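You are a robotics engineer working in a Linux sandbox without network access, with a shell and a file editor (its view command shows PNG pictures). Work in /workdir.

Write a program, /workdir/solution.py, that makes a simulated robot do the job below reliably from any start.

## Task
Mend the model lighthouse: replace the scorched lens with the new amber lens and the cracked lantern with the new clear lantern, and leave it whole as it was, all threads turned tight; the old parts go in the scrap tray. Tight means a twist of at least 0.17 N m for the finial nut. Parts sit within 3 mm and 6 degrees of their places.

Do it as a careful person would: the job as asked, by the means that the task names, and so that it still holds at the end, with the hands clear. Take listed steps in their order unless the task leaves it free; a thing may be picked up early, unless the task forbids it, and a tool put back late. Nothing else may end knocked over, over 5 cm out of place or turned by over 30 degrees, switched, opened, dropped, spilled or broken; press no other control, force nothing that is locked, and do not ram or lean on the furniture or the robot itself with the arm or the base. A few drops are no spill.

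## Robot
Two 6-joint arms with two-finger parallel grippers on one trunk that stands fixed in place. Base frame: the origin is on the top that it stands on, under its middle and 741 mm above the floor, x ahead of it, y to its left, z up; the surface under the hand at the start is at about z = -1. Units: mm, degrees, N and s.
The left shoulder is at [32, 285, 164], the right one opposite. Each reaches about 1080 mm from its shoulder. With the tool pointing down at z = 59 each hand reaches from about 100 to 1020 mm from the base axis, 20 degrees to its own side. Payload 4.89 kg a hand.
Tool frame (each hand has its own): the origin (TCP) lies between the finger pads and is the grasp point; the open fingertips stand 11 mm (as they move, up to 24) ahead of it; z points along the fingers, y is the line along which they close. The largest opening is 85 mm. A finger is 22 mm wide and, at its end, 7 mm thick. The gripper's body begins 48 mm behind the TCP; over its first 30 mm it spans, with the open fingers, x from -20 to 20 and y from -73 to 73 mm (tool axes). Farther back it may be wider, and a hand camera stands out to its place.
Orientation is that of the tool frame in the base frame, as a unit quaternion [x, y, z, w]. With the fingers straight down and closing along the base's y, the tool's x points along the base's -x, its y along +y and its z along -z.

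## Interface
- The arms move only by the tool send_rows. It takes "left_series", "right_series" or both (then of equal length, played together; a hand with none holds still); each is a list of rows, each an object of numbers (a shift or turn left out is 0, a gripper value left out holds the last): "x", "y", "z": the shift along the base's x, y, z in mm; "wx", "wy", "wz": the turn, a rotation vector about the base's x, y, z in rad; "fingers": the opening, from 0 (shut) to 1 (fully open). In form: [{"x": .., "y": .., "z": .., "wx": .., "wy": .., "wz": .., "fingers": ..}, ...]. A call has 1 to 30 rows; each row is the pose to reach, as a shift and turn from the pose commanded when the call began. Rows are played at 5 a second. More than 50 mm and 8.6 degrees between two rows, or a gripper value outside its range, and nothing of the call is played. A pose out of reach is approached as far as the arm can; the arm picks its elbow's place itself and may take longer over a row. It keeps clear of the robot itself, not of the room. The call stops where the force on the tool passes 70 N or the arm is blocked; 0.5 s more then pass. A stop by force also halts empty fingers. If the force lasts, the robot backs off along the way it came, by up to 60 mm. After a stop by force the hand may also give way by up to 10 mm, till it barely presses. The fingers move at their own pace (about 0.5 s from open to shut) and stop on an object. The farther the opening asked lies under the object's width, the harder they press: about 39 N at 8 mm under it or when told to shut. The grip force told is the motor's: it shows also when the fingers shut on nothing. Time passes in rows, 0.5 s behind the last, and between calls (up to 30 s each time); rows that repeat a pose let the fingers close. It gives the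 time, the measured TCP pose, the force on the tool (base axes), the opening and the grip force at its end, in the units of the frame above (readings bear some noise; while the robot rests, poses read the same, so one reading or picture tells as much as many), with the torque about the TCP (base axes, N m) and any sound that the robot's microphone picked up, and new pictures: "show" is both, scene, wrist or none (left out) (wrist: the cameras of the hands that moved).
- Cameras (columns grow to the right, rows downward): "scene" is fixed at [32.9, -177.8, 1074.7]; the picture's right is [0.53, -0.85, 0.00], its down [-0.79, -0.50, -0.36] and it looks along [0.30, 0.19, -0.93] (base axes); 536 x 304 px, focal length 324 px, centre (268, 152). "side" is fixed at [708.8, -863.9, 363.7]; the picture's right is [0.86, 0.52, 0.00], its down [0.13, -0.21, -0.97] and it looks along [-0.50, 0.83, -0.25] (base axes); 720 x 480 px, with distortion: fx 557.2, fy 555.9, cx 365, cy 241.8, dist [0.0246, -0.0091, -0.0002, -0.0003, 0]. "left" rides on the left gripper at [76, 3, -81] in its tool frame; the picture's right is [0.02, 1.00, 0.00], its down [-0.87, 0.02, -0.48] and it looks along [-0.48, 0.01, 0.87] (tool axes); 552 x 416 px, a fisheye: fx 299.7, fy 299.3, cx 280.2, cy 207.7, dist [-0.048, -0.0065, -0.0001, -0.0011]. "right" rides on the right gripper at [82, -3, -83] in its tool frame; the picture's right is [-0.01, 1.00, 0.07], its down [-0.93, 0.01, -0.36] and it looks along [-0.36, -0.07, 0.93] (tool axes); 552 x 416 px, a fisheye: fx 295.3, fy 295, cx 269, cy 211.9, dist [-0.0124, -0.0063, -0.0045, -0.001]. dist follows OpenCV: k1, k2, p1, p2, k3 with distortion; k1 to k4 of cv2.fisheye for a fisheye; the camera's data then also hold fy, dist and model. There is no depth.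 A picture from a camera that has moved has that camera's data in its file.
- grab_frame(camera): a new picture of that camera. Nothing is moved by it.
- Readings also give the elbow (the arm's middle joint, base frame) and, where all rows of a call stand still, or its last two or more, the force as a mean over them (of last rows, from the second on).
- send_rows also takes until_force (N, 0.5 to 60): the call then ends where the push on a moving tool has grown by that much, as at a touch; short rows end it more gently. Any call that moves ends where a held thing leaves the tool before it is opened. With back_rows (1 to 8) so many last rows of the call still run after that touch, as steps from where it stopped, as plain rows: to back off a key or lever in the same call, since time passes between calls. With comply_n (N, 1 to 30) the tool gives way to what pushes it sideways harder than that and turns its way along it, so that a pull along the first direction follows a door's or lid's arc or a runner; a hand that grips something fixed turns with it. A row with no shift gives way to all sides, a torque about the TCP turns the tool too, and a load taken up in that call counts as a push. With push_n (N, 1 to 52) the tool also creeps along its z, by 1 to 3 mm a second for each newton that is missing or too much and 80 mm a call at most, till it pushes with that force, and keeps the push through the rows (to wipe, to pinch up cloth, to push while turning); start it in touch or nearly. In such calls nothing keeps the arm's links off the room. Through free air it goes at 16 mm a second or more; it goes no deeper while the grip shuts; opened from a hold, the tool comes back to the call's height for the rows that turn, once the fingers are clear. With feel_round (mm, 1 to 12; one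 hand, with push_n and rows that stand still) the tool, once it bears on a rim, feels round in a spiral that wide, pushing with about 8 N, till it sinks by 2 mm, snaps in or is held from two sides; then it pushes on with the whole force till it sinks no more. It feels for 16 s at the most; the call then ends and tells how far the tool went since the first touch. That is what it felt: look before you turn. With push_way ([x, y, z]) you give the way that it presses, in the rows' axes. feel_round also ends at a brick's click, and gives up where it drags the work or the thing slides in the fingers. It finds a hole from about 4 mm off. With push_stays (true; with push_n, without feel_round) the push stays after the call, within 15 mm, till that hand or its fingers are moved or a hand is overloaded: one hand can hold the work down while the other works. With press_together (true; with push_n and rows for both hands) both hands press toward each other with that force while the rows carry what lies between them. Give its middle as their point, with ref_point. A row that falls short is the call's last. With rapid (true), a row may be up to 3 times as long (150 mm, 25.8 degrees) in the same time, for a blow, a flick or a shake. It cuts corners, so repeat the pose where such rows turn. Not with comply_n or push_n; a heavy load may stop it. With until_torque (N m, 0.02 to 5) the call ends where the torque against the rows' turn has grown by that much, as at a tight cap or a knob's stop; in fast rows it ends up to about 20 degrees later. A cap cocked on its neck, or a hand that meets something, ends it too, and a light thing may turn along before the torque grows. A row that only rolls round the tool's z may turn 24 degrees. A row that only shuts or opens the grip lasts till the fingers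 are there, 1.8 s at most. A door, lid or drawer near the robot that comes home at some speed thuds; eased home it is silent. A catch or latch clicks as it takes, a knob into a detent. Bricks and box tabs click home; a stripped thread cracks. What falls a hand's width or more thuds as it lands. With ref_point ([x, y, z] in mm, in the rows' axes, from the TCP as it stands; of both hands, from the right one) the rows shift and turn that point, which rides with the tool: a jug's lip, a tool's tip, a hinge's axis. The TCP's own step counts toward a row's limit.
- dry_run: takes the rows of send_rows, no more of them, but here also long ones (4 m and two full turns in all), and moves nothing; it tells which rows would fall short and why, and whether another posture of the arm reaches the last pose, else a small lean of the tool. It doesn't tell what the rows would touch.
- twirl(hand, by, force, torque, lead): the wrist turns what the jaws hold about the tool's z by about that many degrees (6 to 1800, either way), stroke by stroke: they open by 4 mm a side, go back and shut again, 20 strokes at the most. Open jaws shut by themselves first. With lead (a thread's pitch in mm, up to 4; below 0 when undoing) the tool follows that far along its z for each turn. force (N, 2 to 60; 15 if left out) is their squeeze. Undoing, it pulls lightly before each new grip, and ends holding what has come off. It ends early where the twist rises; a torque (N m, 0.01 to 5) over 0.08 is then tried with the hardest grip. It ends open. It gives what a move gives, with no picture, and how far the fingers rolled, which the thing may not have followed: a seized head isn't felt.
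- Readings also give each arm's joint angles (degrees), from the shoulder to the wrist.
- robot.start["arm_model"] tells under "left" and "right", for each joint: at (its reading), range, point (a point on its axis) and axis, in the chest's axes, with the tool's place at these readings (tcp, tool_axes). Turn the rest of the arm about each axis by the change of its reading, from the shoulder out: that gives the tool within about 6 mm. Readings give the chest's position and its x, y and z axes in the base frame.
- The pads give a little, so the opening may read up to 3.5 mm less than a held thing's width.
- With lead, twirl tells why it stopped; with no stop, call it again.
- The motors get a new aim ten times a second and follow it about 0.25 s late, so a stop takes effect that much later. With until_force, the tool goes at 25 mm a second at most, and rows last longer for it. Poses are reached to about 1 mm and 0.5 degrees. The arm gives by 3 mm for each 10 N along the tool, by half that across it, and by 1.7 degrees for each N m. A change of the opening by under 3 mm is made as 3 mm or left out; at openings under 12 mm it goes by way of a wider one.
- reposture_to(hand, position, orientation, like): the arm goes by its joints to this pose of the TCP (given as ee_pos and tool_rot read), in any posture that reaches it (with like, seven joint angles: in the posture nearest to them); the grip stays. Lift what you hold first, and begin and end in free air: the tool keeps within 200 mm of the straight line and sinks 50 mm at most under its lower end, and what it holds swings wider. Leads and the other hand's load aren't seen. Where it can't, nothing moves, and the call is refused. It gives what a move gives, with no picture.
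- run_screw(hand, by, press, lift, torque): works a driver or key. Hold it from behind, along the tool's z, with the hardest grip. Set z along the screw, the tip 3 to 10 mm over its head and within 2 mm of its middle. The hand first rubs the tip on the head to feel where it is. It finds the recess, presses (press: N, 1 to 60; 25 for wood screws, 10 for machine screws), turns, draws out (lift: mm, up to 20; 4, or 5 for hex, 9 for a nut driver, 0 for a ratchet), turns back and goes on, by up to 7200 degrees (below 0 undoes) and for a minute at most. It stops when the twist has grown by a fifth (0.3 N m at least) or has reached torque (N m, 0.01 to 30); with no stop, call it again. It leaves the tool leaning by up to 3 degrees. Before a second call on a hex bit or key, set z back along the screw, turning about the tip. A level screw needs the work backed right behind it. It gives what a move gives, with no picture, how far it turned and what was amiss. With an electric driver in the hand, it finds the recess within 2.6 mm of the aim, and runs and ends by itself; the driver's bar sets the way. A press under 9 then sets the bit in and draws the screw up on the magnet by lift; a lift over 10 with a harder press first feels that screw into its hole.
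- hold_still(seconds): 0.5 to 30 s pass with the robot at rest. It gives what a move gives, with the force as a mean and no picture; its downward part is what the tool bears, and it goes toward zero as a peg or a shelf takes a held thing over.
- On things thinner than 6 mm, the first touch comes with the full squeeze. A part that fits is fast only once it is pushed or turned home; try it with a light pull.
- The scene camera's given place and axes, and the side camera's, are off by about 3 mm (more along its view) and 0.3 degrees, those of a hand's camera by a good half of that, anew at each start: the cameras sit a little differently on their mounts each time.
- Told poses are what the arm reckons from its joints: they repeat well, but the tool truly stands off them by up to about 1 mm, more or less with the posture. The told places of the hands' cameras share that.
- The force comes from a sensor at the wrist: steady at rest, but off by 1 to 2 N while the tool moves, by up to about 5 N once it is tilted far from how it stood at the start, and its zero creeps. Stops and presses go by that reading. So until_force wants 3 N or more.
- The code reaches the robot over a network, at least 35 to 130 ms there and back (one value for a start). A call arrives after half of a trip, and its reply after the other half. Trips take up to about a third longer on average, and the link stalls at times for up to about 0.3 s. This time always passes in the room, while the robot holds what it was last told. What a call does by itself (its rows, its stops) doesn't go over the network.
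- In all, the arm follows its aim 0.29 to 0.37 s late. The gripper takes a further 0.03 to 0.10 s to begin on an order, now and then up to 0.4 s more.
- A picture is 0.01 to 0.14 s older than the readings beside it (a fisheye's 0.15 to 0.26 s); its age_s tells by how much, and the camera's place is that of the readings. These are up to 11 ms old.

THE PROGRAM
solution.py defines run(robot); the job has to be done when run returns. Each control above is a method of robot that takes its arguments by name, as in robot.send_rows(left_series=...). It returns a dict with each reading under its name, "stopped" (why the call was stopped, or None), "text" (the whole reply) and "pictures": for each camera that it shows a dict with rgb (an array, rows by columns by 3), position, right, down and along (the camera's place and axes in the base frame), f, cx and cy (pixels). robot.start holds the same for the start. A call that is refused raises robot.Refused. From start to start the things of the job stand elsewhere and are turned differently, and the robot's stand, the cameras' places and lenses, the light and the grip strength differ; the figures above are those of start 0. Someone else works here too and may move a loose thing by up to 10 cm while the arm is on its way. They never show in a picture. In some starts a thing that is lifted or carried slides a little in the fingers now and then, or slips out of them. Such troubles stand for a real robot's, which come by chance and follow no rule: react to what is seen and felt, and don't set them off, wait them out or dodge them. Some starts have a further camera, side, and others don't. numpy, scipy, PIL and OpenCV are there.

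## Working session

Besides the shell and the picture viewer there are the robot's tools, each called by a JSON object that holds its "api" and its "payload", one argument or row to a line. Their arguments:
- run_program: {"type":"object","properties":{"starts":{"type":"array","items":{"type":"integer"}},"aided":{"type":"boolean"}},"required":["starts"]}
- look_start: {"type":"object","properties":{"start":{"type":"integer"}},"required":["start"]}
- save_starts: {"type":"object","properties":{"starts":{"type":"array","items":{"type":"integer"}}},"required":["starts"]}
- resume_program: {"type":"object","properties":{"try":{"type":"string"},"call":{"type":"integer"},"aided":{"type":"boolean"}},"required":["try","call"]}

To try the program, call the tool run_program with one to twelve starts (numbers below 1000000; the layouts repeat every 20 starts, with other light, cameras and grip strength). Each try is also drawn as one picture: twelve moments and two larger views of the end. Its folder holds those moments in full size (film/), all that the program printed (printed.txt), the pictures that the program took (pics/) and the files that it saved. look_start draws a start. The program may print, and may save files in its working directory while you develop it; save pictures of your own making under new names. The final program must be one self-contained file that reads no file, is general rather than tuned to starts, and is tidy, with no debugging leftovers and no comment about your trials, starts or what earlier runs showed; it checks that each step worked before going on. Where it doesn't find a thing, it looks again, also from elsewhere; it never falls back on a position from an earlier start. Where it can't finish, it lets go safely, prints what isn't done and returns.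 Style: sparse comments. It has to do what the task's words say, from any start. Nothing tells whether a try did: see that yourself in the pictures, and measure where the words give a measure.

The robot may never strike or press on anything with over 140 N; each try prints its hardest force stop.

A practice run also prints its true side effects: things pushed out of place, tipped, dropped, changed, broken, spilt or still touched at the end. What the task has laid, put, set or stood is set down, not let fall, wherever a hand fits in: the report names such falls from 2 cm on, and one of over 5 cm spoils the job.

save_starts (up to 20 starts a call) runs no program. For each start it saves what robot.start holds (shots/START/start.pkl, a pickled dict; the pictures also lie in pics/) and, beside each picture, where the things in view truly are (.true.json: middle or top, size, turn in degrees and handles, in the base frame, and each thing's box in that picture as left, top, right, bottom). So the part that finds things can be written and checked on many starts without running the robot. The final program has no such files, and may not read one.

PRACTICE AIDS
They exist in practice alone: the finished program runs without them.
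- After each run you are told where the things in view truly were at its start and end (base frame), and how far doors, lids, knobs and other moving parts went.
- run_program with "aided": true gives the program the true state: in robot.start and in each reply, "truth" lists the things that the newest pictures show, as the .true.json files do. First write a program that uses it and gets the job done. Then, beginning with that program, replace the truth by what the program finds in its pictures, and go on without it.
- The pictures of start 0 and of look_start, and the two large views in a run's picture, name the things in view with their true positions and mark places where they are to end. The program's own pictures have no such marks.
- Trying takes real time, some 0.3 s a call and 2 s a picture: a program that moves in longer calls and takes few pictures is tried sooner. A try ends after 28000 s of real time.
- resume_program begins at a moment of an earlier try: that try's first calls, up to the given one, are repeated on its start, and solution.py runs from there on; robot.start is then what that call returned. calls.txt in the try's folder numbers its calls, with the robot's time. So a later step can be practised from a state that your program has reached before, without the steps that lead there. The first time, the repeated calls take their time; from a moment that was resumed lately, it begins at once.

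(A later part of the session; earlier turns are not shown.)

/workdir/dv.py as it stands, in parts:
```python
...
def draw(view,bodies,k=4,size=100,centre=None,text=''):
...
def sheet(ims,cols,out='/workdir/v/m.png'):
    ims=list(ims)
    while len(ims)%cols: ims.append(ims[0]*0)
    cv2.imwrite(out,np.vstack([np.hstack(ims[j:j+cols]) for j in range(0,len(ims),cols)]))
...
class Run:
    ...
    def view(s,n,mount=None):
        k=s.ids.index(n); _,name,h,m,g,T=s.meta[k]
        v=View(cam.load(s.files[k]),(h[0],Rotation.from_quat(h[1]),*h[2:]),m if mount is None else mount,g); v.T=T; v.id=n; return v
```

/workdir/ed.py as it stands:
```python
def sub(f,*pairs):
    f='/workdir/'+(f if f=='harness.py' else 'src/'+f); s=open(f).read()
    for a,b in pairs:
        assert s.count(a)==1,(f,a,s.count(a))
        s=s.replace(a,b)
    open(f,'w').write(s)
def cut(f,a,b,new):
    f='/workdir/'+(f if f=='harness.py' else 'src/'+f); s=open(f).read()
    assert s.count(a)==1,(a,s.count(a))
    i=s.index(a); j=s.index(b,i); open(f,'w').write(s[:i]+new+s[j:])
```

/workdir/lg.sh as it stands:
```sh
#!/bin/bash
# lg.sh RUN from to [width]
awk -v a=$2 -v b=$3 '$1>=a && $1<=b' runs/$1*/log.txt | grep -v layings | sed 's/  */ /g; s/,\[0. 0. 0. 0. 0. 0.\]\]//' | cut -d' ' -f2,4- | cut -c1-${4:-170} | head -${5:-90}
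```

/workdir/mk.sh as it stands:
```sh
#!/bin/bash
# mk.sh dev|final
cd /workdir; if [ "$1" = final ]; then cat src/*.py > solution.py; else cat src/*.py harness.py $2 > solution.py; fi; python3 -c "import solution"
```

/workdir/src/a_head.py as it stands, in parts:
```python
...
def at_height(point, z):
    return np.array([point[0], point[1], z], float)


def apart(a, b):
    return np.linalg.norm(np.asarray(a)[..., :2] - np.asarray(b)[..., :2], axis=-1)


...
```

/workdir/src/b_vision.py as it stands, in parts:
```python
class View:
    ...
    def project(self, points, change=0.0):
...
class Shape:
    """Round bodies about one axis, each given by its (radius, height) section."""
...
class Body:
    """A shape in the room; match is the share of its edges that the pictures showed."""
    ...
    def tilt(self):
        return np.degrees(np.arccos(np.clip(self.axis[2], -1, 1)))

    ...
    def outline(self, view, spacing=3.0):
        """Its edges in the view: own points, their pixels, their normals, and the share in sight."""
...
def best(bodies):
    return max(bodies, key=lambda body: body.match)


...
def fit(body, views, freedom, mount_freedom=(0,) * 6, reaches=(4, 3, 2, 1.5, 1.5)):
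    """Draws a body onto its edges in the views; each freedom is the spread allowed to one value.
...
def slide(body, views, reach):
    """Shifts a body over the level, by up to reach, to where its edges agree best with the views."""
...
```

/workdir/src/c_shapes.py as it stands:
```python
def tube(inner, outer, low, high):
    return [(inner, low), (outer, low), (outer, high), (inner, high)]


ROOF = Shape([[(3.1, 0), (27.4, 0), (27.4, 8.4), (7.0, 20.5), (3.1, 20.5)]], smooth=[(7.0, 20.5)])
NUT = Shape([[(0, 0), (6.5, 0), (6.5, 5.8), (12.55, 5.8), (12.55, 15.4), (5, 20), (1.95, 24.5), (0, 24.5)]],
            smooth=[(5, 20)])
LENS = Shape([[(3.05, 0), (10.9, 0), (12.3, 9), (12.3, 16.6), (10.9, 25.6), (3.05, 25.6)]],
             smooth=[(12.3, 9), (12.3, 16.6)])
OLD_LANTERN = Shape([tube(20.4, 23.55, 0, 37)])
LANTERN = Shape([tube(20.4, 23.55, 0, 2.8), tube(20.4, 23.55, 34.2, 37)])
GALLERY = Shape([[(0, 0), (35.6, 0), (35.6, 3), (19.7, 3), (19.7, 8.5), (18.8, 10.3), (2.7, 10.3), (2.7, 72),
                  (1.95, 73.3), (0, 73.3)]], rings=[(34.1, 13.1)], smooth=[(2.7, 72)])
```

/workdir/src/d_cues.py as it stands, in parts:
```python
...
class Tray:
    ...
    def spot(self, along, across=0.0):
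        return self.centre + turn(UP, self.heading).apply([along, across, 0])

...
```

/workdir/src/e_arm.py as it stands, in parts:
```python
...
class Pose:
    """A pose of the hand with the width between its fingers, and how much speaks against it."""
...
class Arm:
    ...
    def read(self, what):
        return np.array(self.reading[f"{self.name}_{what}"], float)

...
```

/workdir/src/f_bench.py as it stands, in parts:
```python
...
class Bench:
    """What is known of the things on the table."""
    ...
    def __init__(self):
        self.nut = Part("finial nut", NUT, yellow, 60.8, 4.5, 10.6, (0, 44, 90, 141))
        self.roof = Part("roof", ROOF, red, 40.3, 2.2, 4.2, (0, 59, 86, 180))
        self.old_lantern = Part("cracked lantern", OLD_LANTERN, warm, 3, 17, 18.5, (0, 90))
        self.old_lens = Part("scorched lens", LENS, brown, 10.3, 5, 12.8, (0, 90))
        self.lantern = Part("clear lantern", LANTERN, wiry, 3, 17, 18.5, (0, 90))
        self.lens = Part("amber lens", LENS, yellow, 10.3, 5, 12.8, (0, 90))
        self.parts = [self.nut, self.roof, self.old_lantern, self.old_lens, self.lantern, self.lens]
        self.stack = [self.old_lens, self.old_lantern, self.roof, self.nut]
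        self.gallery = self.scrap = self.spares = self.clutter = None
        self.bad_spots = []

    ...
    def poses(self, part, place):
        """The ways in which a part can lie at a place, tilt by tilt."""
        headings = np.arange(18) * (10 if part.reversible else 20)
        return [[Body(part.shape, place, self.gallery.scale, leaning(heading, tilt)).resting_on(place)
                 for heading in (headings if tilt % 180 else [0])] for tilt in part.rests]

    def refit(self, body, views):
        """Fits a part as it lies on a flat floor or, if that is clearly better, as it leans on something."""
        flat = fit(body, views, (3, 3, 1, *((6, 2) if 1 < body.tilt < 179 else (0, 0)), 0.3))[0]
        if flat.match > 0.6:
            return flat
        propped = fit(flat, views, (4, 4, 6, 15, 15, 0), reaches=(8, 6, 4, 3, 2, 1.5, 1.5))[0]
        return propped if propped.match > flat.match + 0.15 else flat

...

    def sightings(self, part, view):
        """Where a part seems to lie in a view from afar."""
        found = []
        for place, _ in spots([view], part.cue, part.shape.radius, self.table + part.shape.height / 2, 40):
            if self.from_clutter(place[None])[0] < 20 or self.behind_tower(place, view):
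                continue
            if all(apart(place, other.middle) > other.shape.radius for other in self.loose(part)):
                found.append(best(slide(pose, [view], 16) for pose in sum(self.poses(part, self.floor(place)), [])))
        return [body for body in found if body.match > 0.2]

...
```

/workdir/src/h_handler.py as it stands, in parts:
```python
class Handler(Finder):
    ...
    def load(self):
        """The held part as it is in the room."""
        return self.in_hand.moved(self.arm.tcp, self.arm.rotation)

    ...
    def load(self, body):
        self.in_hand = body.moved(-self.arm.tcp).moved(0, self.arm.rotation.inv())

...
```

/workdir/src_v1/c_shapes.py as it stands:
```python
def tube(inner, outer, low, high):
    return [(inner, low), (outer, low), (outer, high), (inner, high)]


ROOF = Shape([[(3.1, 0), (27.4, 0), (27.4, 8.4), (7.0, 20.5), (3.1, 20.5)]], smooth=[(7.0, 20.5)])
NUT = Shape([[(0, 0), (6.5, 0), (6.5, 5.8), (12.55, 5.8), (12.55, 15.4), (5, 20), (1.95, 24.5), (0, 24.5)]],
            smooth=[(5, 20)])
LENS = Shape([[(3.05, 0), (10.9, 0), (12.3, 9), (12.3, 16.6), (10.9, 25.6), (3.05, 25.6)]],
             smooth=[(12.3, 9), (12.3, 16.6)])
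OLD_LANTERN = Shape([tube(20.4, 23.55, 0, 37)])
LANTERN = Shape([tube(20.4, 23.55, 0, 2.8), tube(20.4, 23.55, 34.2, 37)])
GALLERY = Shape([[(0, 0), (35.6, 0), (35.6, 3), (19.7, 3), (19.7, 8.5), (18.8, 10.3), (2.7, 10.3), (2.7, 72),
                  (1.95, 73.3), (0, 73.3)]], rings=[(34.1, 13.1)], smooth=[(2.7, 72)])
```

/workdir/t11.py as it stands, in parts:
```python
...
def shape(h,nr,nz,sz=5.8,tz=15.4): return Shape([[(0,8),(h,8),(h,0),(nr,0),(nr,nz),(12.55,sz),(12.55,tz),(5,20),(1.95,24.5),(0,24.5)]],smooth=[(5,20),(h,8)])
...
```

View /workdir/v/m.png

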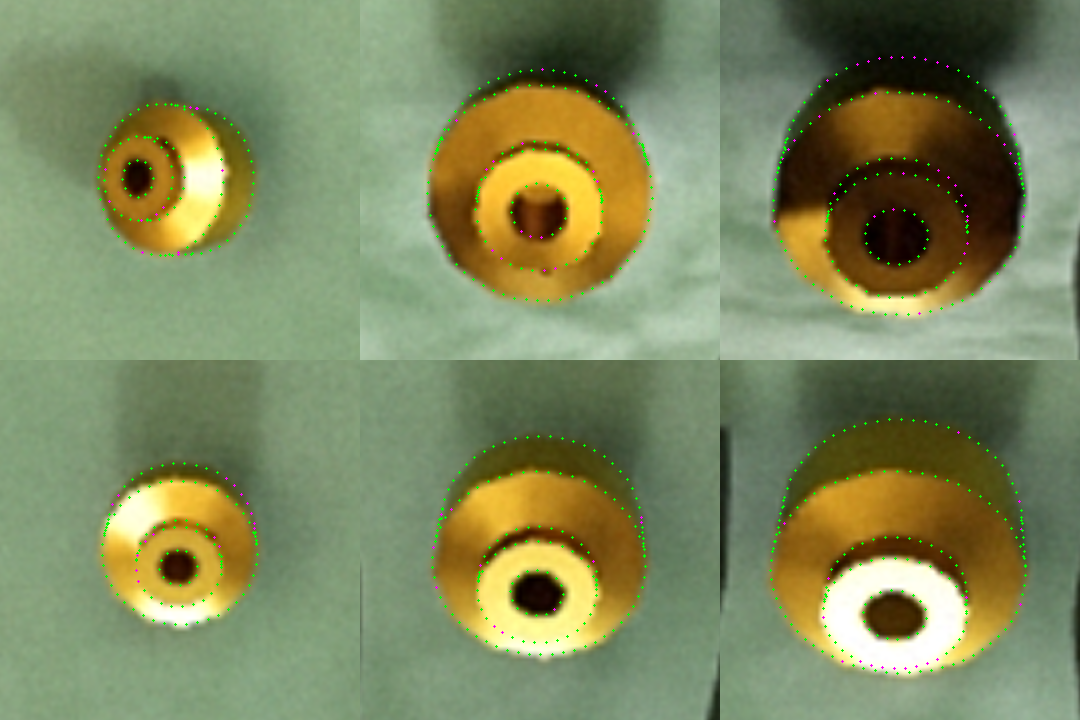

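```bash
cd /workdir && cat ed.py && python3 - <<'E'
from ed import *
sub('src/c_shapes.py',("""NUT = Shape([[(0, 0), (6.5, 0), (6.5, 5.8), (12.55, 5.8), (12.55, 15.4), (5, 20), (1.95, 24.5), (0, 24.5)]],
            smooth=[(5, 20)])""","""NUT = Shape([[(0, 12), (3, 12), (3, 0), (6.8, 0), (6.8, 3.3), (12.55, 5.8), (12.55, 15.4), (5, 20), (1.95, 24.5),
              (0, 24.5)]], smooth=[(3, 12), (5, 20)])"""))
sub('src/f_bench.py',("(0, 44, 90, 141))","(0, 44, 90, 141, 180))"))
E
cat > t12.py <<'E'
from dv import *
import re,sys
from multiprocessing import Pool
cv2.setNumThreads(1)
def cases():
    for d in sorted(glob.glob('runs/0[3-9][0-9]_start*')):
        if not os.path.exists(d+'/log.txt'): continue
        for l in open(d+'/log.txt'):
            m=re.search(r'likeliest \[([a-z ]+),\[([^]]*)\],V(\d+)\] -> B\(\[([^]]*)\] s([\d.]+) t([\d.]+) m([\d.]+)\) .*@(\d+) \[([^]]*)\].*tilt(\d+)',l)
            if m and m[3]==m[8]: yield os.path.basename(d),m[1],np.array(m[2].split(),float),int(m[3]),float(m[5]),np.array(m[9].split(','),float),int(m[10])
def one(c):
    d,name,place,n,s,tp,tt=c
    if apart(place,tp)>20: return None
    v=Run(d).view(n); B=Bench(); B.gallery=Body(GALLERY,np.zeros(3),s)
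    part=[p for p in B.parts if p.name==name][0]
    reach=part.shape.radius+6
    found=[sorted((slide(pose,[v],reach) for pose in poses),key=lambda b:-b.match)[:3] for poses in B.poses(part,place)]
    r=[B.refit(b,[v]) for b in sum(found,[])]
    return d,n,name,tt,[(b.tilt,b.match,len(b.outline(v)[0]),b.bottom-place[2],apart(b.middle,tp)) for b in r]
if __name__=='__main__':
    out=[o for o in Pool(8).map(one,list(cases())) if o]; pickle.dump(out,open('t12.pkl','wb')); print(len(out))
E
nproc; time python3 t12.py
cat > t13.py <<'E'
import pickle,numpy as np,collections
out=pickle.load(open('t12.pkl','rb'))
def right(name,tt,t):
    if 'nut' in name or 'roof' in name: return abs(tt-t)<20
    return abs(min(tt,180-tt)-min(t,180-t))<20
for label,f in [('match',lambda m,n:m),('m*n^.15',lambda m,n:m*n**.15),('m*n^.3',lambda m,n:m*n**.3),('m*n^.5',lambda m,n:m*n**.5),('(m-.4)n',lambda m,n:(m-.4)*n)]:
    G=collections.defaultdict(list)
    for d,n,name,tt,r in out:
        g=max([f(x[1],x[2]) for x in r if right(name,tt,x[0])],default=1e-3); b=max([f(x[1],x[2]) for x in r if not right(name,tt,x[0])],default=0)
        G[name,int(round(tt/45)*45)].append(round(b/g,2))
    print(label); print('  '+'; '.join(f'{k[0][:8]} {k[1]} n{len(v)} {sorted(v)[-1]}' for k,v in sorted(G.items())))
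E
python3 t13.py
```

```text
def sub(f,*pairs):
    f='/workdir/'+(f if f=='harness.py' else 'src/'+f); s=open(f).read()
    for a,b in pairs:
        assert s.count(a)==1,(f,a,s.count(a))
        s=s.replace(a,b)
    open(f,'w').write(s)
def cut(f,a,b,new):
    f='/workdir/'+(f if f=='harness.py' else 'src/'+f); s=open(f).read()
    assert s.count(a)==1,(a,s.count(a))
    i=s.index(a); j=s.index(b,i); open(f,'w').write(s[:i]+new+s[j:])
2
206
match
  amber le 0 n27 0.59; clear la 0 n28 0.59; cracked  0 n2 0.39; finial n 0 n33 1.23; finial n 45 n4 0.8; finial n 90 n31 0.92; finial n 135 n12 0.98; finial n 180 n7 879.52; roof 0 n35 0.98; roof 90 n1 0.48; roof 180 n19 0.97; scorched 0 n6 0.57; scorched 90 n1 0.62
m*n^.15
  amber le 0 n27 0.59; clear la 0 n28 0.58; cracked  0 n2 0.38; finial n 0 n33 1.22; finial n 45 n4 0.78; finial n 90 n31 0.89; finial n 135 n12 0.94; finial n 180 n7 1706.5; roof 0 n35 0.97; roof 90 n1 0.47; roof 180 n19 0.97; scorched 0 n6 0.58; scorched 90 n1 0.61
m*n^.3
  amber le 0 n27 0.6; clear la 0 n28 0.58; cracked  0 n2 0.38; finial n 0 n33 1.21; finial n 45 n4 0.78; finial n 90 n31 0.85; finial n 135 n12 0.9; finial n 180 n7 3311.07; roof 0 n35 0.97; roof 90 n1 0.46; roof 180 n19 0.96; scorched 0 n6 0.58; scorched 90 n1 0.61
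m*n^.5
  amber le 0 n27 0.6; clear la 0 n28 0.58; cracked  0 n2 0.37; finial n 0 n33 1.19; finial n 45 n4 0.78; finial n 90 n31 0.86; finial n 135 n12 0.86; finial n 180 n7 8012.79; roof 0 n35 0.96; roof 90 n1 0.45; roof 180 n19 0.97; scorched 0 n6 0.59; scorched 90 n1 0.6
(m-.4)n
  amber le 0 n27 0.1; clear la 0 n28 0.08; cracked  0 n2 -0.1; finial n 0 n33 1.41; finial n 45 n4 0.6; finial n 90 n31 0.7; finial n 135 n12 0.73; finial n 180 n7 39800.0; roof 0 n35 0.92; roof 90 n1 -0.09; roof 180 n19 0.95; scorched 0 n6 0.13; scorched 90 n1 0.1Traceback (most recent call last):
  File "<stdin>", line 2, in <module>
  File "/workdir/ed.py", line 2, in sub
    f='/workdir/'+(f if f=='harness.py' else 'src/'+f); s=open(f).read()
                                                          ~~~~^^^
FileNotFoundError: [Errno 2] No such file or directory: '/workdir/src/src/c_shapes.py'

real	1m50.673s
user	3m20.419s
sys	0m16.745s
```

```bash
cd /workdir && python3 - <<'E'
from ed import *
sub('c_shapes.py',("""NUT = Shape([[(0, 0), (6.5, 0), (6.5, 5.8), (12.55, 5.8), (12.55, 15.4), (5, 20), (1.95, 24.5), (0, 24.5)]],
            smooth=[(5, 20)])""","""NUT = Shape([[(0, 12), (3, 12), (3, 0), (6.8, 0), (6.8, 3.3), (12.55, 5.8), (12.55, 15.4), (5, 20), (1.95, 24.5),
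              (0, 24.5)]], smooth=[(3, 12), (5, 20)])"""))
sub('f_bench.py',("(0, 44, 90, 141))","(0, 44, 90, 141, 180))"))
E
sed -i 's/Pool(8)/Pool(2)/; s/apart(b.middle,tp)) for b in r\]/apart(b.middle,tp),(b.foot,b.scale,b.rotation.as_quat())) for b in r]/' t12.py; python3 t12.py; python3 t13.py
cat > t14.py <<'E'
from dv import *
out=pickle.load(open('t12.pkl','rb'))
L=[]
for d,n,name,tt,r in out:
    if 'nut' in name or 'roof' in name:
        g=max([x for x in r if abs(x[0]-tt)<20],key=lambda x:x[1]); b=max([x for x in r if abs(x[0]-tt)>=20],key=lambda x:x[1])
        L.append((b[1]/g[1],d,n,name,tt,g,b))
L.sort(key=lambda x:-x[0]); ims=[]
for q,d,n,name,tt,g,b in L[:9]:
    print('%.2f'%q,d,n,name,tt,np.array(g[:5]),np.array(b[:5]))
    v=Run(d).view(n); S=NUT if 'nut' in name else ROOF
    for x in (g,b):
        f=x[5]; k=(4,60) if S is NUT else (2,120)
        ims.append(draw(v,[Body(S,f[0],f[1],Rotation.from_quat(f[2]))],*k,text='t%.0f m%.2f'%x[:2]))
sheet(ims,6)
E
python3 t14.py
```

```text
206
match
  amber le 0 n27 0.59; clear la 0 n28 0.59; cracked  0 n2 0.39; finial n 0 n33 1.21; finial n 45 n4 0.83; finial n 90 n31 1.17; finial n 135 n12 0.96; finial n 180 n7 0.99; roof 0 n35 0.98; roof 90 n1 0.48; roof 180 n19 0.97; scorched 0 n6 0.57; scorched 90 n1 0.62
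m*n^.15
  amber le 0 n27 0.59; clear la 0 n28 0.58; cracked  0 n2 0.38; finial n 0 n33 1.19; finial n 45 n4 0.81; finial n 90 n31 1.12; finial n 135 n12 0.91; finial n 180 n7 0.93; roof 0 n35 0.97; roof 90 n1 0.47; roof 180 n19 0.97; scorched 0 n6 0.58; scorched 90 n1 0.61
m*n^.3
  amber le 0 n27 0.6; clear la 0 n28 0.58; cracked  0 n2 0.38; finial n 0 n33 1.18; finial n 45 n4 0.79; finial n 90 n31 1.12; finial n 135 n12 0.85; finial n 180 n7 0.87; roof 0 n35 0.97; roof 90 n1 0.46; roof 180 n19 0.96; scorched 0 n6 0.58; scorched 90 n1 0.61
m*n^.5
  amber le 0 n27 0.6; clear la 0 n28 0.58; cracked  0 n2 0.37; finial n 0 n33 1.17; finial n 45 n4 0.77; finial n 90 n31 1.15; finial n 135 n12 0.78; finial n 180 n7 0.8; roof 0 n35 0.96; roof 90 n1 0.45; roof 180 n19 0.97; scorched 0 n6 0.59; scorched 90 n1 0.6
(m-.4)n
  amber le 0 n27 0.1; clear la 0 n28 0.08; cracked  0 n2 -0.1; finial n 0 n33 1.36; finial n 45 n4 0.58; finial n 90 n31 9.29; finial n 135 n12 0.62; finial n 180 n7 0.65; roof 0 n35 0.92; roof 90 n1 -0.09; roof 180 n19 0.95; scorched 0 n6 0.13; scorched 90 n1 0.1
1.21 048_start64 416 finial nut 0 [ 0.    0.74 77.   -0.04  1.18] [21.4   0.89 72.   -4.72  0.97]
1.17 044_start43 159 finial nut 90 [ 89.86   0.41 106.    -0.04   2.23] [43.88  0.47 82.   -0.02  2.94]
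0.99 048_start64 388 finial nut 0 [ 0.    0.81 78.   -0.1   0.72] [25.34  0.8  69.   -4.06  1.21]
0.99 048_start69 964 finial nut 180 [180.     0.87 126.    -0.25   0.55] [ 0.    0.87 83.    0.16  0.66]
0.99 048_start64 442 finial nut 0 [ 0.    0.79 78.   -0.07  0.72] [25.71  0.78 73.   -3.23  0.66]
0.98 048_start64 341 roof 0 [  0.     0.8  138.     0.07   1.01] [179.44   0.79 132.   -11.65   1.13]
0.98 048_start60 428 finial nut 0 [ 0.    0.94 83.   -0.16  1.15] [25.75  0.92 79.    0.21  2.25]
0.97 044_start55 250 finial nut 90 [ 89.61   0.77 133.    -0.16   0.97] [44.3   0.75 96.   -0.05  0.92]
0.97 047_start42 51 roof 180 [180.     0.91 137.    -0.3    0.4 ] [ 12.72   0.89 132.     1.85   0.54]
```

View /workdir/v/m.png

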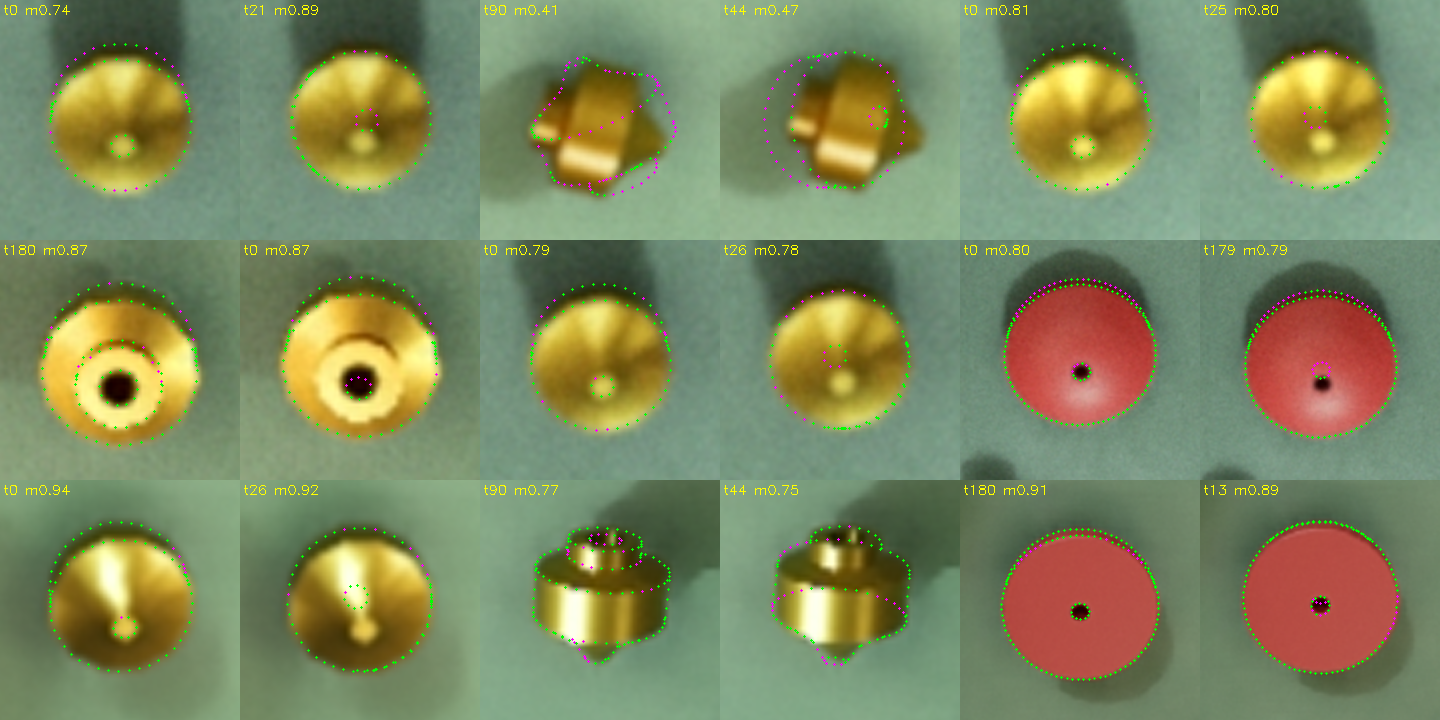

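```bash
cd /workdir && python3 - <<'E'
from ed import *
cut('f_bench.py','    def refit(self','    def sightings','''    def fit_flat(self, body, views):
        return fit(body, views, (3, 3, 1, *((6, 2) if 1 < body.tilt < 179 else (0, 0)), 0.3))[0]

    def refit(self, body, views):
        """Fits a part as it lies on a flat floor or, if that is clearly better, as it leans on something."""
        flat = self.fit_flat(body, views)
        if flat.match > 0.6:
            return flat
        propped = fit(flat, views, (4, 4, 6, 15, 15, 0), reaches=(8, 6, 4, 3, 2, 1.5, 1.5))[0]
        return propped if propped.match > flat.match + 0.15 and propped.bottom > self.table - 4 else flat

    def likeliest(self, part, place, view):
        """The pose of a part near a place that explains the most of a close view."""
        def evidence(body):
            return body.match * len(body.outline(view)[0]) ** 0.35

        found = []
        for poses in self.poses(part, place):
            slid = sorted((slide(pose, [view], part.shape.radius + 6) for pose in poses), key=lambda body: -body.match)
            found += sorted((self.fit_flat(body, [view]) for body in slid[:8]), key=evidence)[-3:]
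        if best(found).match < 0.6:
            found = [self.refit(body, [view]) for body in found]
        return max(found, key=evidence)

''')
E
python3 - <<'E'
s=open('/workdir/t12.py').read()
a=s.index("    reach=part"); b=s.index("if __name__")
s=s[:a]+"""    B.gallery=Body(GALLERY,at_height(place,place[2]+93*s),s)
    import time; t=time.process_time(); b=B.likeliest(part,place,v)
    return d,n,name,tt,b.tilt,b.match,apart(b.middle,tp),time.process_time()-t
"""+"""if __name__=='__main__':
    out=[o for o in Pool(2).map(one,list(cases())) if o]; print(len(out),max(o[-1] for o in out))
    for o in out:
        t=o[3] if 'nut' in o[2] or 'roof' in o[2] else min(o[3],180-o[3])
        if abs(t-o[4])>6 or o[5]<0.64 or o[6]>3: print(*o[:4],np.array(o[4:]))
"""
open('/workdir/t12.py','w').write(s)
E
cd /workdir; python3 t12.py
```

```text
206 2.296066559
044_start49 379 clear lantern 0 [0.   0.64 0.65 0.65]
044_start57 310 amber lens 0 [0.   0.62 0.08 0.24]
044_start57 356 clear lantern 0 [0.   0.62 0.73 0.74]
```

```bash
cd /workdir; sed -i "s/^SALT=.*/SALT='b'; NDROPS=2; CHOICE=[5,6]/" x_drops.py && ./mk.sh dev x_drops.py
```

```text
(no output)
```

{"api": "run_program", "payload": {
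  "starts": [61,68,70,71,72,73],
  "aided": true
}}

```text
start 61: the program ran to its end; ended at 1083 s after 799 calls; force stops 0; side effects: lh lantern was dropped, not set down; picture: runs/049_start61/film.png
truly, at the start (base frame, mm): lighthouse tower middle [367.0, 8.0, 79.0], turned -49.0 degrees; amber lens middle [346.0, 240.0, 13.0], turned 144.0 degrees; clear lantern middle [335.0, 171.0, 19.0], turned 170.0 degrees; lantern roof middle [367.0, 7.0, 140.0], turned -49.0 degrees; finial nut middle [367.0, 7.0, 163.0], turned -49.0 degrees; cracked lantern middle [367.0, 7.0, 111.0], turned -49.0 degrees; scrap tray top [328.0, -255.0, 0.0], turned -103.0 degrees; book middle [605.0, 92.0, 96.0], turned -167.0 degrees; pen pot middle [589.0, -92.0, 45.0], turned 100.0 degrees; red t-shirt middle [496.0, 451.0, 37.0], its own corners (two of the hem, then the upper outer ends) [[505.0, 524.0, 2.0], [511.0, 437.0, 2.0], [391.0, 446.0, 1.0], [583.0, 496.0, 1.0]], the middle of its top edge [417.0, 386.0, 5.0], 16% lying open; spares tray middle [331.0, 214.0, 1.0], turned -99.0 degrees; shirt basket middle [488.0, 455.0, 26.0], turned 174.0 degrees
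truly, at the end (base frame, mm): 
Stopped: the clear lantern is not to be found. Not done: fit the clear lantern; put the roof back; screw the finial nut tight; check that the cracked lantern is in the tray; check that the scorched lens is in the tray.
[248] DROP amber lens [348.  48. 238.]
[270]  lies [238.0, 240.0, 8.0] 90 seen [236. 240.  10.] t90 m0.89
[371] DROP clear lantern [368.   7. 215.]
[392]  lies [240.0, 56.0, 19.0] 180 seen [347.  -7.  21.] t89 m0.32
[468] TROUBLE in find : the clear lantern is not to be found
[523] TROUBLE in find : the clear lantern is not to be found
[578] TROUBLE in find : the clear lantern is not to be found
[633] TROUBLE in find : the clear lantern is not to be found
[688] TROUBLE in find : the clear lantern is not to be found
[743] TROUBLE in find : the clear lantern is not to be found
[798] TROUBLE in find : the clear lantern is not to be found
cpu 65

start 68: the program ran to its end; ended at 1010 s after 863 calls; force stops 1, the hardest at 97 N; side effects: bookcase s15 book2 tipped; lh lantern on the floor; bookcase s15 book2 was pushed out of place; picture: runs/049_start68/film.png
truly, at the start (base frame, mm): lighthouse tower middle [396.0, -151.0, 79.0], turned -107.0 degrees; amber lens middle [334.0, 157.0, 14.0], turned -75.0 degrees; clear lantern middle [324.0, 65.0, 20.0], turned -139.0 degrees; lantern roof middle [395.0, -152.0, 138.0], turned -107.0 degrees; finial nut middle [395.0, -152.0, 161.0], turned -107.0 degrees; cracked lantern middle [395.0, -152.0, 110.0], turned -107.0 degrees; scrap tray top [342.0, -363.0, 2.0], turned -117.0 degrees; book middle [575.0, 84.0, 97.0], turned 67.0 degrees; spares tray middle [333.0, 127.0, 3.0], turned -93.0 degrees; washing-up liquid middle [619.0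, -156.0, 110.0], turned -65.0 degrees; scrap tray middle [342.0, -363.0, 10.0], turned -117.0 degrees; red t-shirt middle [465.0, 349.0, 39.0], its own corners (two of the hem, then the upper outer ends) [[467.0, 423.0, 3.0], [481.0, 337.0, 3.0], [361.0, 335.0, 2.0], [548.0, 402.0, 2.0]], the middle of its top edge [393.0, 277.0, 6.0], 16% lying open; shirt basket middle [456.0, 353.0, 26.0], turned 180.0 degrees; polishing cloth middle [418.0, -572.0, 15.0], its own corners [[496.0, -592.0, -2.0], [514.0, -519.0, 10.0], [309.0, -569.0, -2.0], [388.0, -686.0, -2.0]], 29% lying open
truly, at the end (base frame, mm): lighthouse tower middle [396.0, -151.0, 79.0], turned -107.0 degrees; amber lens middle [396.0, -151.0, 111.0], turned 73.0 degrees; clear lantern middle [681.0, -25.0, -724.0], turned -108.0 degrees; lantern roof middle [265.0, -116.0, 8.0], turned -81.0 degrees; finial nut middle [313.0, -44.0, 10.0], turned 85.0 degrees; scorched lens middle [343.0, -409.0, 14.0], turned -152.0 degrees; cracked lantern middle [377.0, -348.0, 20.0], turned -128.0 degrees; scrap tray top [342.0, -363.0, 2.0], turned -117.0 degrees; scrap tray middle [342.0, -363.0, 10.0], turned -117.0 degrees; polishing cloth middle [418.0, -572.0, 15.0], its own corners [[496.0, -592.0, -2.0], [514.0, -519.0, 10.0], [309.0, -569.0, -2.0], [388.0, -686.0, -2.0]], 29% lying open; washing-up liquid middle [619.0, -156.0, 110.0], turned -65.0 degrees
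Stopped: the clear lantern is not to be found. Not done: fit the clear lantern; put the roof back; screw the finial nut tight; check that the cracked lantern is in the tray; check that the scorched lens is in the tray.
[263] DROP amber lens [ 378. -110.  238.]
[285]  lies [419.0, 12.0, 10.0] 180 seen [418.  13.  11.] t0 m0.94
[351] DROP clear lantern [ 395. -152.  213.]
[372]  lies [693.0, -80.0, 20.0] 89 seen [326.  18.  26.] t91 m0.30
[448] TROUBLE in find : the clear lantern is not to be found
[499] TROUBLE in find : the clear lantern is not to be found
[581] TROUBLE in handiest : there is no room for the hand with the clear lantern
[581] TROUBLE in find : the clear lantern is not to be found
[634] TROUBLE in find : the clear lantern is not to be found
[692] TROUBLE in travel : the left arm did not get to [536. 155. 125.]
[729] TROUBLE in find : the clear lantern is not to be found
[809] TROUBLE in handiest : there is no room for the hand with the clear lantern
[809] TROUBLE in find : the clear lantern is not to be found
[862] TROUBLE in find : the clear lantern is not to be found
cpu 69

start 70: the program ran to its end; ended at 873 s after 654 calls; force stops 0; side effects: none; picture: runs/049_start70/film.png
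truly, at the start (base frame, mm): lighthouse tower middle [156.0, -49.0, 73.0], turned -65.0 degrees; amber lens middle [325.0, 257.0, 8.0], turned -58.0 degrees; clear lantern middle [334.0, 196.0, 14.0], turned 165.0 degrees; lantern roof middle [156.0, -49.0, 133.0], turned -65.0 degrees; finial nut middle [156.0, -49.0, 155.0], turned -65.0 degrees; cracked lantern middle [156.0, -49.0, 104.0], turned -65.0 degrees; scrap tray top [307.0, -243.0, -5.0], turned -81.0 degrees; spares tray middle [345.0, 225.0, -3.0], turned -91.0 degrees; red t-shirt middle [485.0, 465.0, 32.0], its own corners (two of the hem, then the upper outer ends) [[489.0, 539.0, -3.0], [500.0, 453.0, -3.0], [380.0, 455.0, -4.0], [569.0, 515.0, -4.0]], the middle of its top edge [409.0, 396.0, 0.0], 16% lying open; pen pot middle [387.0, -13.0, 40.0], turned -96.0 degrees; shirt basket middle [476.0, 469.0, 20.0], turned 177.0 degrees; scrap tray middle [307.0, -243.0, 3.0], turned -81.0 degrees
truly, at the end (base frame, mm): lighthouse tower middle [157.0, -48.0, 73.0], turned -65.0 degrees; amber lens middle [156.0, -48.0, 105.0], turned -20.0 degrees; clear lantern middle [157.0, -48.0, 104.0], turned 164.0 degrees; lantern roof middle [156.0, -48.0, 133.0], turned -59.0 degrees; finial nut middle [156.0, -48.0, 155.0], turned 40.0 degrees; scorched lens middle [325.0, -193.0, 7.0], turned -125.0 degrees; cracked lantern middle [331.0, -270.0, 13.0], turned -119.0 degrees; scrap tray top [307.0, -243.0, -5.0], turned -81.0 degrees
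The lighthouse is mended.
[352] slid amber lens [-0.39  0.07 -2.64] tilt 0.8 m0.95
[353] DROP amber lens [152. -50. 186.]
[419] DROP clear lantern [334. 194.  74.]
[436]  lies [335.0, 195.0, 14.0] 0 seen [334. 194.  14.] t0 m0.71
[639] + g58 17 24 26 30
cpu 19

start 71: the program ran to its end; ended at 521 s after 629 calls; force stops 0; side effects: none; picture: runs/049_start71/film.png
truly, at the start (base frame, mm): lighthouse tower middle [301.0, 1.0, 79.0], turned -74.0 degrees; amber lens middle [269.0, 210.0, 15.0], turned 151.0 degrees; clear lantern middle [276.0, 160.0, 21.0], turned 31.0 degrees; lantern roof middle [300.0, 1.0, 139.0], turned -74.0 degrees; finial nut middle [300.0, 1.0, 160.0], turned -74.0 degrees; cracked lantern middle [300.0, 1.0, 110.0], turned -74.0 degrees; scrap tray top [276.0, -234.0, 3.0], turned -120.0 degrees; book middle [581.0, -317.0, 98.0], turned 87.0 degrees; water jug middle [533.0, 132.0, 104.0], turned -117.0 degrees; red t-shirt middle [370.0, 421.0, 40.0], its own corners (two of the hem, then the upper outer ends) [[365.0, 495.0, 4.0], [387.0, 411.0, 4.0], [268.0, 398.0, 4.0], [447.0, 482.0, 4.0]], the middle of its top edge [305.0, 343.0, 7.0], 16% lying open; shirt basket middle [361.0, 424.0, 29.0], turned -175.0 degrees; polishing cloth middle [411.0, -500.0, 16.0], its own corners [[491.0, -513.0, -1.0], [502.0, -438.0, 11.0], [303.0, -508.0, -1.0], [393.0, -617.0, 0.0]], 29% lying open
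truly, at the end (base frame, mm): lighthouse tower middle [301.0, 1.0, 79.0], turned -74.0 degrees; amber lens middle [302.0, 17.0, 111.0], turned -173.0 degrees; clear lantern middle [276.0, 160.0, 21.0], turned 31.0 degrees; lantern roof middle [192.0, -79.0, 9.0], turned -98.0 degrees; finial nut middle [392.0, -99.0, 11.0], turned 121.0 degrees; scorched lens middle [244.0, -214.0, 15.0], turned -86.0 degrees; cracked lantern middle [301.0, -207.0, 21.0], turned 125.0 degrees; scrap tray top [276.0, -234.0, 3.0], turned -120.0 degrees; book middle [581.0, -317.0, 98.0], turned 87.0 degrees
Stopped: the amber lens is not to be found. Not done: fit the amber lens; fit the clear lantern; put the roof back; screw the finial nut tight; check that the cracked lantern is in the tray; check that the scorched lens is in the tray.
[265] DROP amber lens [301.   1. 203.]
[323] TROUBLE in handiest : there is no room for the hand with the amber lens
[323] TROUBLE in find : the amber lens is not to be found
[374] TROUBLE in handiest : there is no room for the hand with the amber lens
[374] TROUBLE in find : the amber lens is not to be found
[425] TROUBLE in handiest : there is no room for the hand with the amber lens
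[425] TROUBLE in find : the amber lens is not to be found
[476] TROUBLE in handiest : there is no room for the hand with the amber lens
[476] TROUBLE in find : the amber lens is not to be found
[527] TROUBLE in handiest : there is no room for the hand with the amber lens
[527] TROUBLE in find : the amber lens is not to be found
[578] TROUBLE in handiest : there is no room for the hand with the amber lens
[578] TROUBLE in find : the amber lens is not to be found
[629] TROUBLE in handiest : there is no room for the hand with the amber lens
[629] TROUBLE in find : the amber lens is not to be found
cpu 10

start 72: the program ran to its end; ended at 1633 s after 1637 calls; force stops 0; side effects: none; picture: runs/049_start72/film.png
truly, at the start (base frame, mm): lighthouse tower middle [215.0, 10.0, 79.0], turned -97.0 degrees; amber lens middle [291.0, 262.0, 15.0], turned 9.0 degrees; clear lantern middle [253.0, 175.0, 20.0], turned -160.0 degrees; lantern roof middle [214.0, 10.0, 138.0], turned -97.0 degrees; finial nut middle [214.0, 10.0, 160.0], turned -97.0 degrees; cracked lantern middle [214.0, 10.0, 110.0], turned -97.0 degrees; scrap tray top [334.0, -259.0, 2.0], turned -74.0 degrees; small spray bottle middle [538.0, 202.0, 110.0], turned 21.0 degrees; red t-shirt middle [408.0, 444.0, 39.0], its own corners (two of the hem, then the upper outer ends) [[400.0, 518.0, 3.0], [425.0, 434.0, 3.0], [306.0, 418.0, 3.0], [483.0, 506.0, 3.0]], the middle of its top edge [344.0, 364.0, 6.0], 16% lying open; shirt basket middle [398.0, 447.0, 27.0], turned -174.0 degrees; spares tray middle [276.0, 207.0, 4.0], turned -98.0 degrees; scrap tray middle [334.0, -259.0, 10.0], turned -74.0 degrees
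truly, at the end (base frame, mm): lighthouse tower middle [215.0, 10.0, 79.0], turned -97.0 degrees; amber lens middle [276.0, -108.0, 10.0], turned 140.0 degrees; clear lantern middle [253.0, 175.0, 20.0], turned -160.0 degrees; lantern roof middle [344.0, 32.0, 8.0], turned -89.0 degrees; finial nut middle [337.0, -48.0, 10.0], turned 155.0 degrees; scorched lens middle [341.0, -207.0, 14.0], turned -158.0 degrees; cracked lantern middle [360.0, -282.0, 20.0], turned -136.0 degrees; scrap tray top [334.0, -259.0, 2.0], turned -74.0 degrees; scrap tray middle [334.0, -259.0, 10.0], turned -74.0 degrees; spares tray middle [276.0, 207.0, 4.0], turned -98.0 degrees; small spray bottle middle [538.0, 202.0, 110.0], turned 21.0 degrees
Stopped: the amber lens will not stand upright. Not done: fit the amber lens; fit the clear lantern; put the roof back; screw the finial nut tight; check that the cracked lantern is in the tray; check that the scorched lens is in the tray.
[274] DROP amber lens [222.  55. 214.]
[295]  lies [303.0, 239.0, 14.0] 90 seen [302. 239.  16.] t90 m0.97
[485] TROUBLE in take : the amber lens will not stand upright
[678] TROUBLE in take : the amber lens will not stand upright
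[869] TROUBLE in take : the amber lens will not stand upright
[1060] TROUBLE in take : the amber lens will not stand upright
[1251] TROUBLE in take : the amber lens will not stand upright
[1443] TROUBLE in take : the amber lens will not stand upright
[1635] TROUBLE in take : the amber lens will not stand upright
cpu 89

start 73: the program ran to its end; ended at 483 s after 369 calls; force stops 0; side effects: none; picture: runs/049_start73/film.png
truly, at the start (base frame, mm): lighthouse tower middle [315.0, 18.0, 77.0], turned -122.0 degrees; amber lens middle [324.0, 235.0, 14.0], turned -47.0 degrees; clear lantern middle [310.0, 144.0, 20.0], turned 4.0 degrees; lantern roof middle [315.0, 18.0, 135.0], turned -122.0 degrees; finial nut middle [315.0, 18.0, 156.0], turned -122.0 degrees; cracked lantern middle [315.0, 18.0, 107.0], turned -122.0 degrees; scrap tray top [332.0, -275.0, 3.0], turned -117.0 degrees; water jug middle [537.0, 220.0, 103.0], turned -6.0 degrees; red t-shirt middle [424.0, 450.0, 40.0], its own corners (two of the hem, then the upper outer ends) [[422.0, 524.0, 4.0], [441.0, 439.0, 4.0], [321.0, 431.0, 3.0], [504.0, 507.0, 3.0]], the middle of its top edge [355.0, 376.0, 7.0], 16% lying open; shirt basket middle [415.0, 454.0, 27.0], turned -178.0 degrees; spares tray middle [308.0, 202.0, 4.0], turned -88.0 degrees; scrap tray middle [332.0, -275.0, 11.0], turned -117.0 degrees
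truly, at the end (base frame, mm): lighthouse tower middle [315.0, 18.0, 77.0], turned -122.0 degrees; amber lens middle [297.0, 33.0, 108.0], turned 15.0 degrees; clear lantern middle [310.0, 144.0, 20.0], turned 4.0 degrees; lantern roof middle [260.0, -104.0, 8.0], turned -128.0 degrees; finial nut middle [373.0, -103.0, 10.0], turned 81.0 degrees; scorched lens middle [333.0, -321.0, 15.0], turned -129.0 degrees; cracked lantern middle [364.0, -252.0, 20.0], turned -152.0 degrees; scrap tray top [334.0, -274.0, 3.0], turned -117.0 degrees; scrap tray middle [334.0, -274.0, 11.0], turned -117.0 degrees; polishing cloth middle [423.0, -472.0, 16.0], its own corners [[502.0, -489.0, -1.0], [516.0, -414.0, 11.0], [314.0, -475.0, -1.0], [399.0, -588.0, -1.0]], 29% lying open; thick bleach bottle middle [176.0, -561.0, 132.0], turned -37.0 degrees
Stopped: the fingers met something beside the amber lens. Not done: fit the amber lens; fit the clear lantern; put the roof back; screw the finial nut tight; check that the cracked lantern is in the tray; check that the scorched lens is in the tray.
[257] DROP amber lens [315.  17. 200.]
[278]  lies [297.0, 33.0, 108.0] 34 seen [ 352. -251.   16.] t90 m0.62
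[286] TROUBLE in lower_round : the fingers met something beside the amber lens
[299] TROUBLE in lower_round : the fingers met something beside the amber lens
[313] TROUBLE in lower_round : the fingers met something beside the amber lens
[327] TROUBLE in lower_round : the fingers met something beside the amber lens
[341] TROUBLE in lower_round : the fingers met something beside the amber lens
[354] TROUBLE in lower_round : the fingers met something beside the amber lens
[367] TROUBLE in lower_round : the fingers met something beside the amber lens
cpu 9
```

```bash
cd /workdir
./lg.sh 049_start72 296 400 260 5000 | grep "load B\|likeliest\|<- handiest\|touch_down\|clings\|!!" | sed 's/amber lens@//; s/mid \[[^]]*\]//' | cut -c1-170 | head -40
```

```text
296 <- handiest P([301.76 236.87 31.05] y84 p0 w24 c23)
308 load B([301.4 226.67 14.32] s0.972 t89.8 m0.86)  in hand [10.01 -0.16 15.25] 308 [303.0, 239.0, 14.0] z[-3.0, 30.0] yaw174.0 tilt90
310 <- handiest P([ 274.32 -109.73 27.09] y50 p-0 w24 c109)
315 load B([ 268.34 -116.19 62.07] s0.972 t90.6 m0.79)  in hand [ 9.03 0.18 14.87] 315 [276.0, -108.0, 62.0] z[46.0, 78.0] yaw139.0 tilt91
316 touch_down 20 
317 <- touch_down True
319 clings B([ 267.52 -117.47 9.78] s0.972 t90.0 m0.79) 5 
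321 <- clings False
323 <- handiest P([ 275.53 -107.96 29.04] y55 p0 w24 c0)
326 likeliest [amber lens,[ 275.53 -107.96 -0.1 ],V326] -> B([ 268.35 -120.46 11.76] s0.971 t89.7 m0.98) 326 [277.0, -111.0, 10.0] z[-7.0, 26.0] yaw140.0 tilt90
328 <- handiest P([ 274.75 -112.87 26.95] y50 p0 w24 c23)
337 load B([ 268.57 -119.92 10.62] s0.967 t89.6 m0.77)  in hand [ 9.82 0.06 16.09] 337 [277.0, -110.0, 10.0] z[-7.0, 26.0] yaw140.0 tilt90
339 <- handiest P([ 274.47 -109.89 27.81] y50 p-0 w24 c109)
342 load B([ 267.63 -117.98 61.98] s0.967 t90.0 m0.78)  in hand [ 9.85 0.02 16.09] 342 [276.0, -108.0, 60.0] z[44.0, 77.0] yaw139.0 tilt90
343 touch_down 20 
344 <- touch_down True
346 clings B([ 268.73 -117.38 10.88] s0.967 t90.0 m0.78) 5 
348 <- clings False
350 <- handiest P([ 276.8 -107.92 29.04] y45 p0 w24 c0)
353 likeliest [amber lens,[ 276.8 -107.92 -0.1 ],V353] -> B([ 268.24 -117.35 11.57] s0.971 t89.3 m0.94) 353 [277.0, -108.0, 10.0] z[-7.0, 26.0] yaw140.0 tilt90
355 <- handiest P([ 274.64 -109.76 26.85] y50 p0 w24 c23)
364 load B([ 268.66 -117.15 10.49] s0.967 t89.6 m0.79)  in hand [10.04 -0.15 15.39] 364 [277.0, -108.0, 10.0] z[-7.0, 26.0] yaw140.0 tilt90
366 <- handiest P([ 274.43 -109.62 27.13] y50 p-0 w24 c109)
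369 load B([ 268. -117.48 62.06] s0.967 t89.9 m0.79)  in hand [10.39 0.33 15.39] 369 [276.0, -108.0, 61.0] z[44.0, 78.0] yaw140.0 tilt90
370 touch_down 20 
371 <- touch_down True
373 clings B([ 267.33 -117.61 10.46] s0.967 t89.9 m0.79) 5 
375 <- clings False
377 <- handiest P([ 275.44 -108.19 29.04] y45 p0 w24 c0)
380 likeliest [amber lens,[ 275.44 -108.19 -0.1 ],V380] -> B([ 266.93 -118.19 11.64] s0.971 t89.5 m0.93) 380 [276.0, -108.0, 10.0] z[-7.0, 26.0] yaw139.0 tilt90
382 <- handiest P([ 273.42 -110.67 26.88] y49 p0 w24 c23)
391 load B([ 266.79 -117.69 10.73] s0.966 t89.2 m0.76)  in hand [ 9.75 0.3 15.53] 391 [275.0, -108.0, 10.0] z[-7.0, 26.0] yaw139.0 tilt90
393 <- handiest P([ 274.63 -110.07 27.23] y50 p-1 w24 c109)
396 load B([ 267.46 -117.3 61.97] s0.966 t90.1 m0.80)  in hand [ 9.64 0.18 15.52] 396 [276.0, -108.0, 61.0] z[44.0, 78.0] yaw139.0 tilt91
397 touch_down 20 
398 <- touch_down True
400 clings B([ 268.8 -117.1 10.72] s0.966 t89.7 m0.80) 5 
```

```bash
cd /workdir
./lg.sh 049_start72 327 327 200 | grep dry; ./lg.sh 049_start61 372 470 230 500| grep "sightings" | cut -c1-200; cat > t15.py <<'E'
from dv import *
R=Run('049_start61'); ids=[n for n in R.ids if 375<n<392]; print(ids)
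ims=[]
for n in ids[-3:]:
    v=R.view(n); im=v.rgb[:,:,::-1].copy(); c=v.project(np.array([240,56,19.]))
    cv2.circle(im,tuple(c.round().astype(int).tolist()),25,(255,0,255),1); ims.append(im[40:400,40:510])
sheet(ims,3)
E
python3 t15.py
```

```text
327 dry right hand would fall short: row 5 (row 5: the arm would meet the robot's body; short by 66.0 mm and 0.0 degrees; no clear posture
381 sightings [clear lantern,V381] -> [B([ 253.13 -354.67 25.35] s0.994 t90.0 m0.24),B([250.76 -82.52 -2.05] s0.994 t0.0 m0.30),B([259.54 189.98 25.35] s0.994 t90.0 m0.28),B([344.6 -50.04 21.35] s0.99
384 sightings [clear lantern,V384] -> [B([367.84 258.02 25.35] s0.994 t90.0 m0.24),B([334.64 -40.9 21.35] s0.994 t90.0 m0.33),B([345.55 111.43 21.35] s0.994 t90.0 m0.23),B([273.98 121.77 25.35] s0.994
387 sightings [clear lantern,V387] -> [B([ 435.53 -413.88 21.35] s0.994 t90.0 m0.25),B([ 293.45 -173.38 21.35] s0.994 t90.0 m0.22),B([302.14 291.76 25.35] s0.994 t90.0 m0.20),B([ 238.35 -193.89 21.35]
408 sightings [clear lantern,V408] -> [B([382.75 280.07 25.35] s0.994 t90.0 m0.26),B([357.97 107.7 21.35] s0.994 t90.0 m0.22),B([433.04 226.2 21.35] s0.994 t90.0 m0.28),B([390.62 187.91 21.35] s0.994 
411 sightings [clear lantern,V411] -> [B([ 282.03 -307.28 25.35] s0.994 t90.0 m0.32),B([ 265.58 -249.68 21.35] s0.994 t90.0 m0.40),B([346.53 259.21 25.35] s0.994 t90.0 m0.21),B([277.04 216.3 25.35] s0
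414 sightings [clear lantern,V414] -> [B([369.59 129.16 1.95] s0.994 t0.0 m0.43),B([ 268.16 -339.85 25.35] s0.994 t90.0 m0.20),B([ 266.69 -240.87 21.35] s0.994 t90.0 m0.31),B([ 436.38 -216.68 25.35] s
[377, 381, 384, 387]
```

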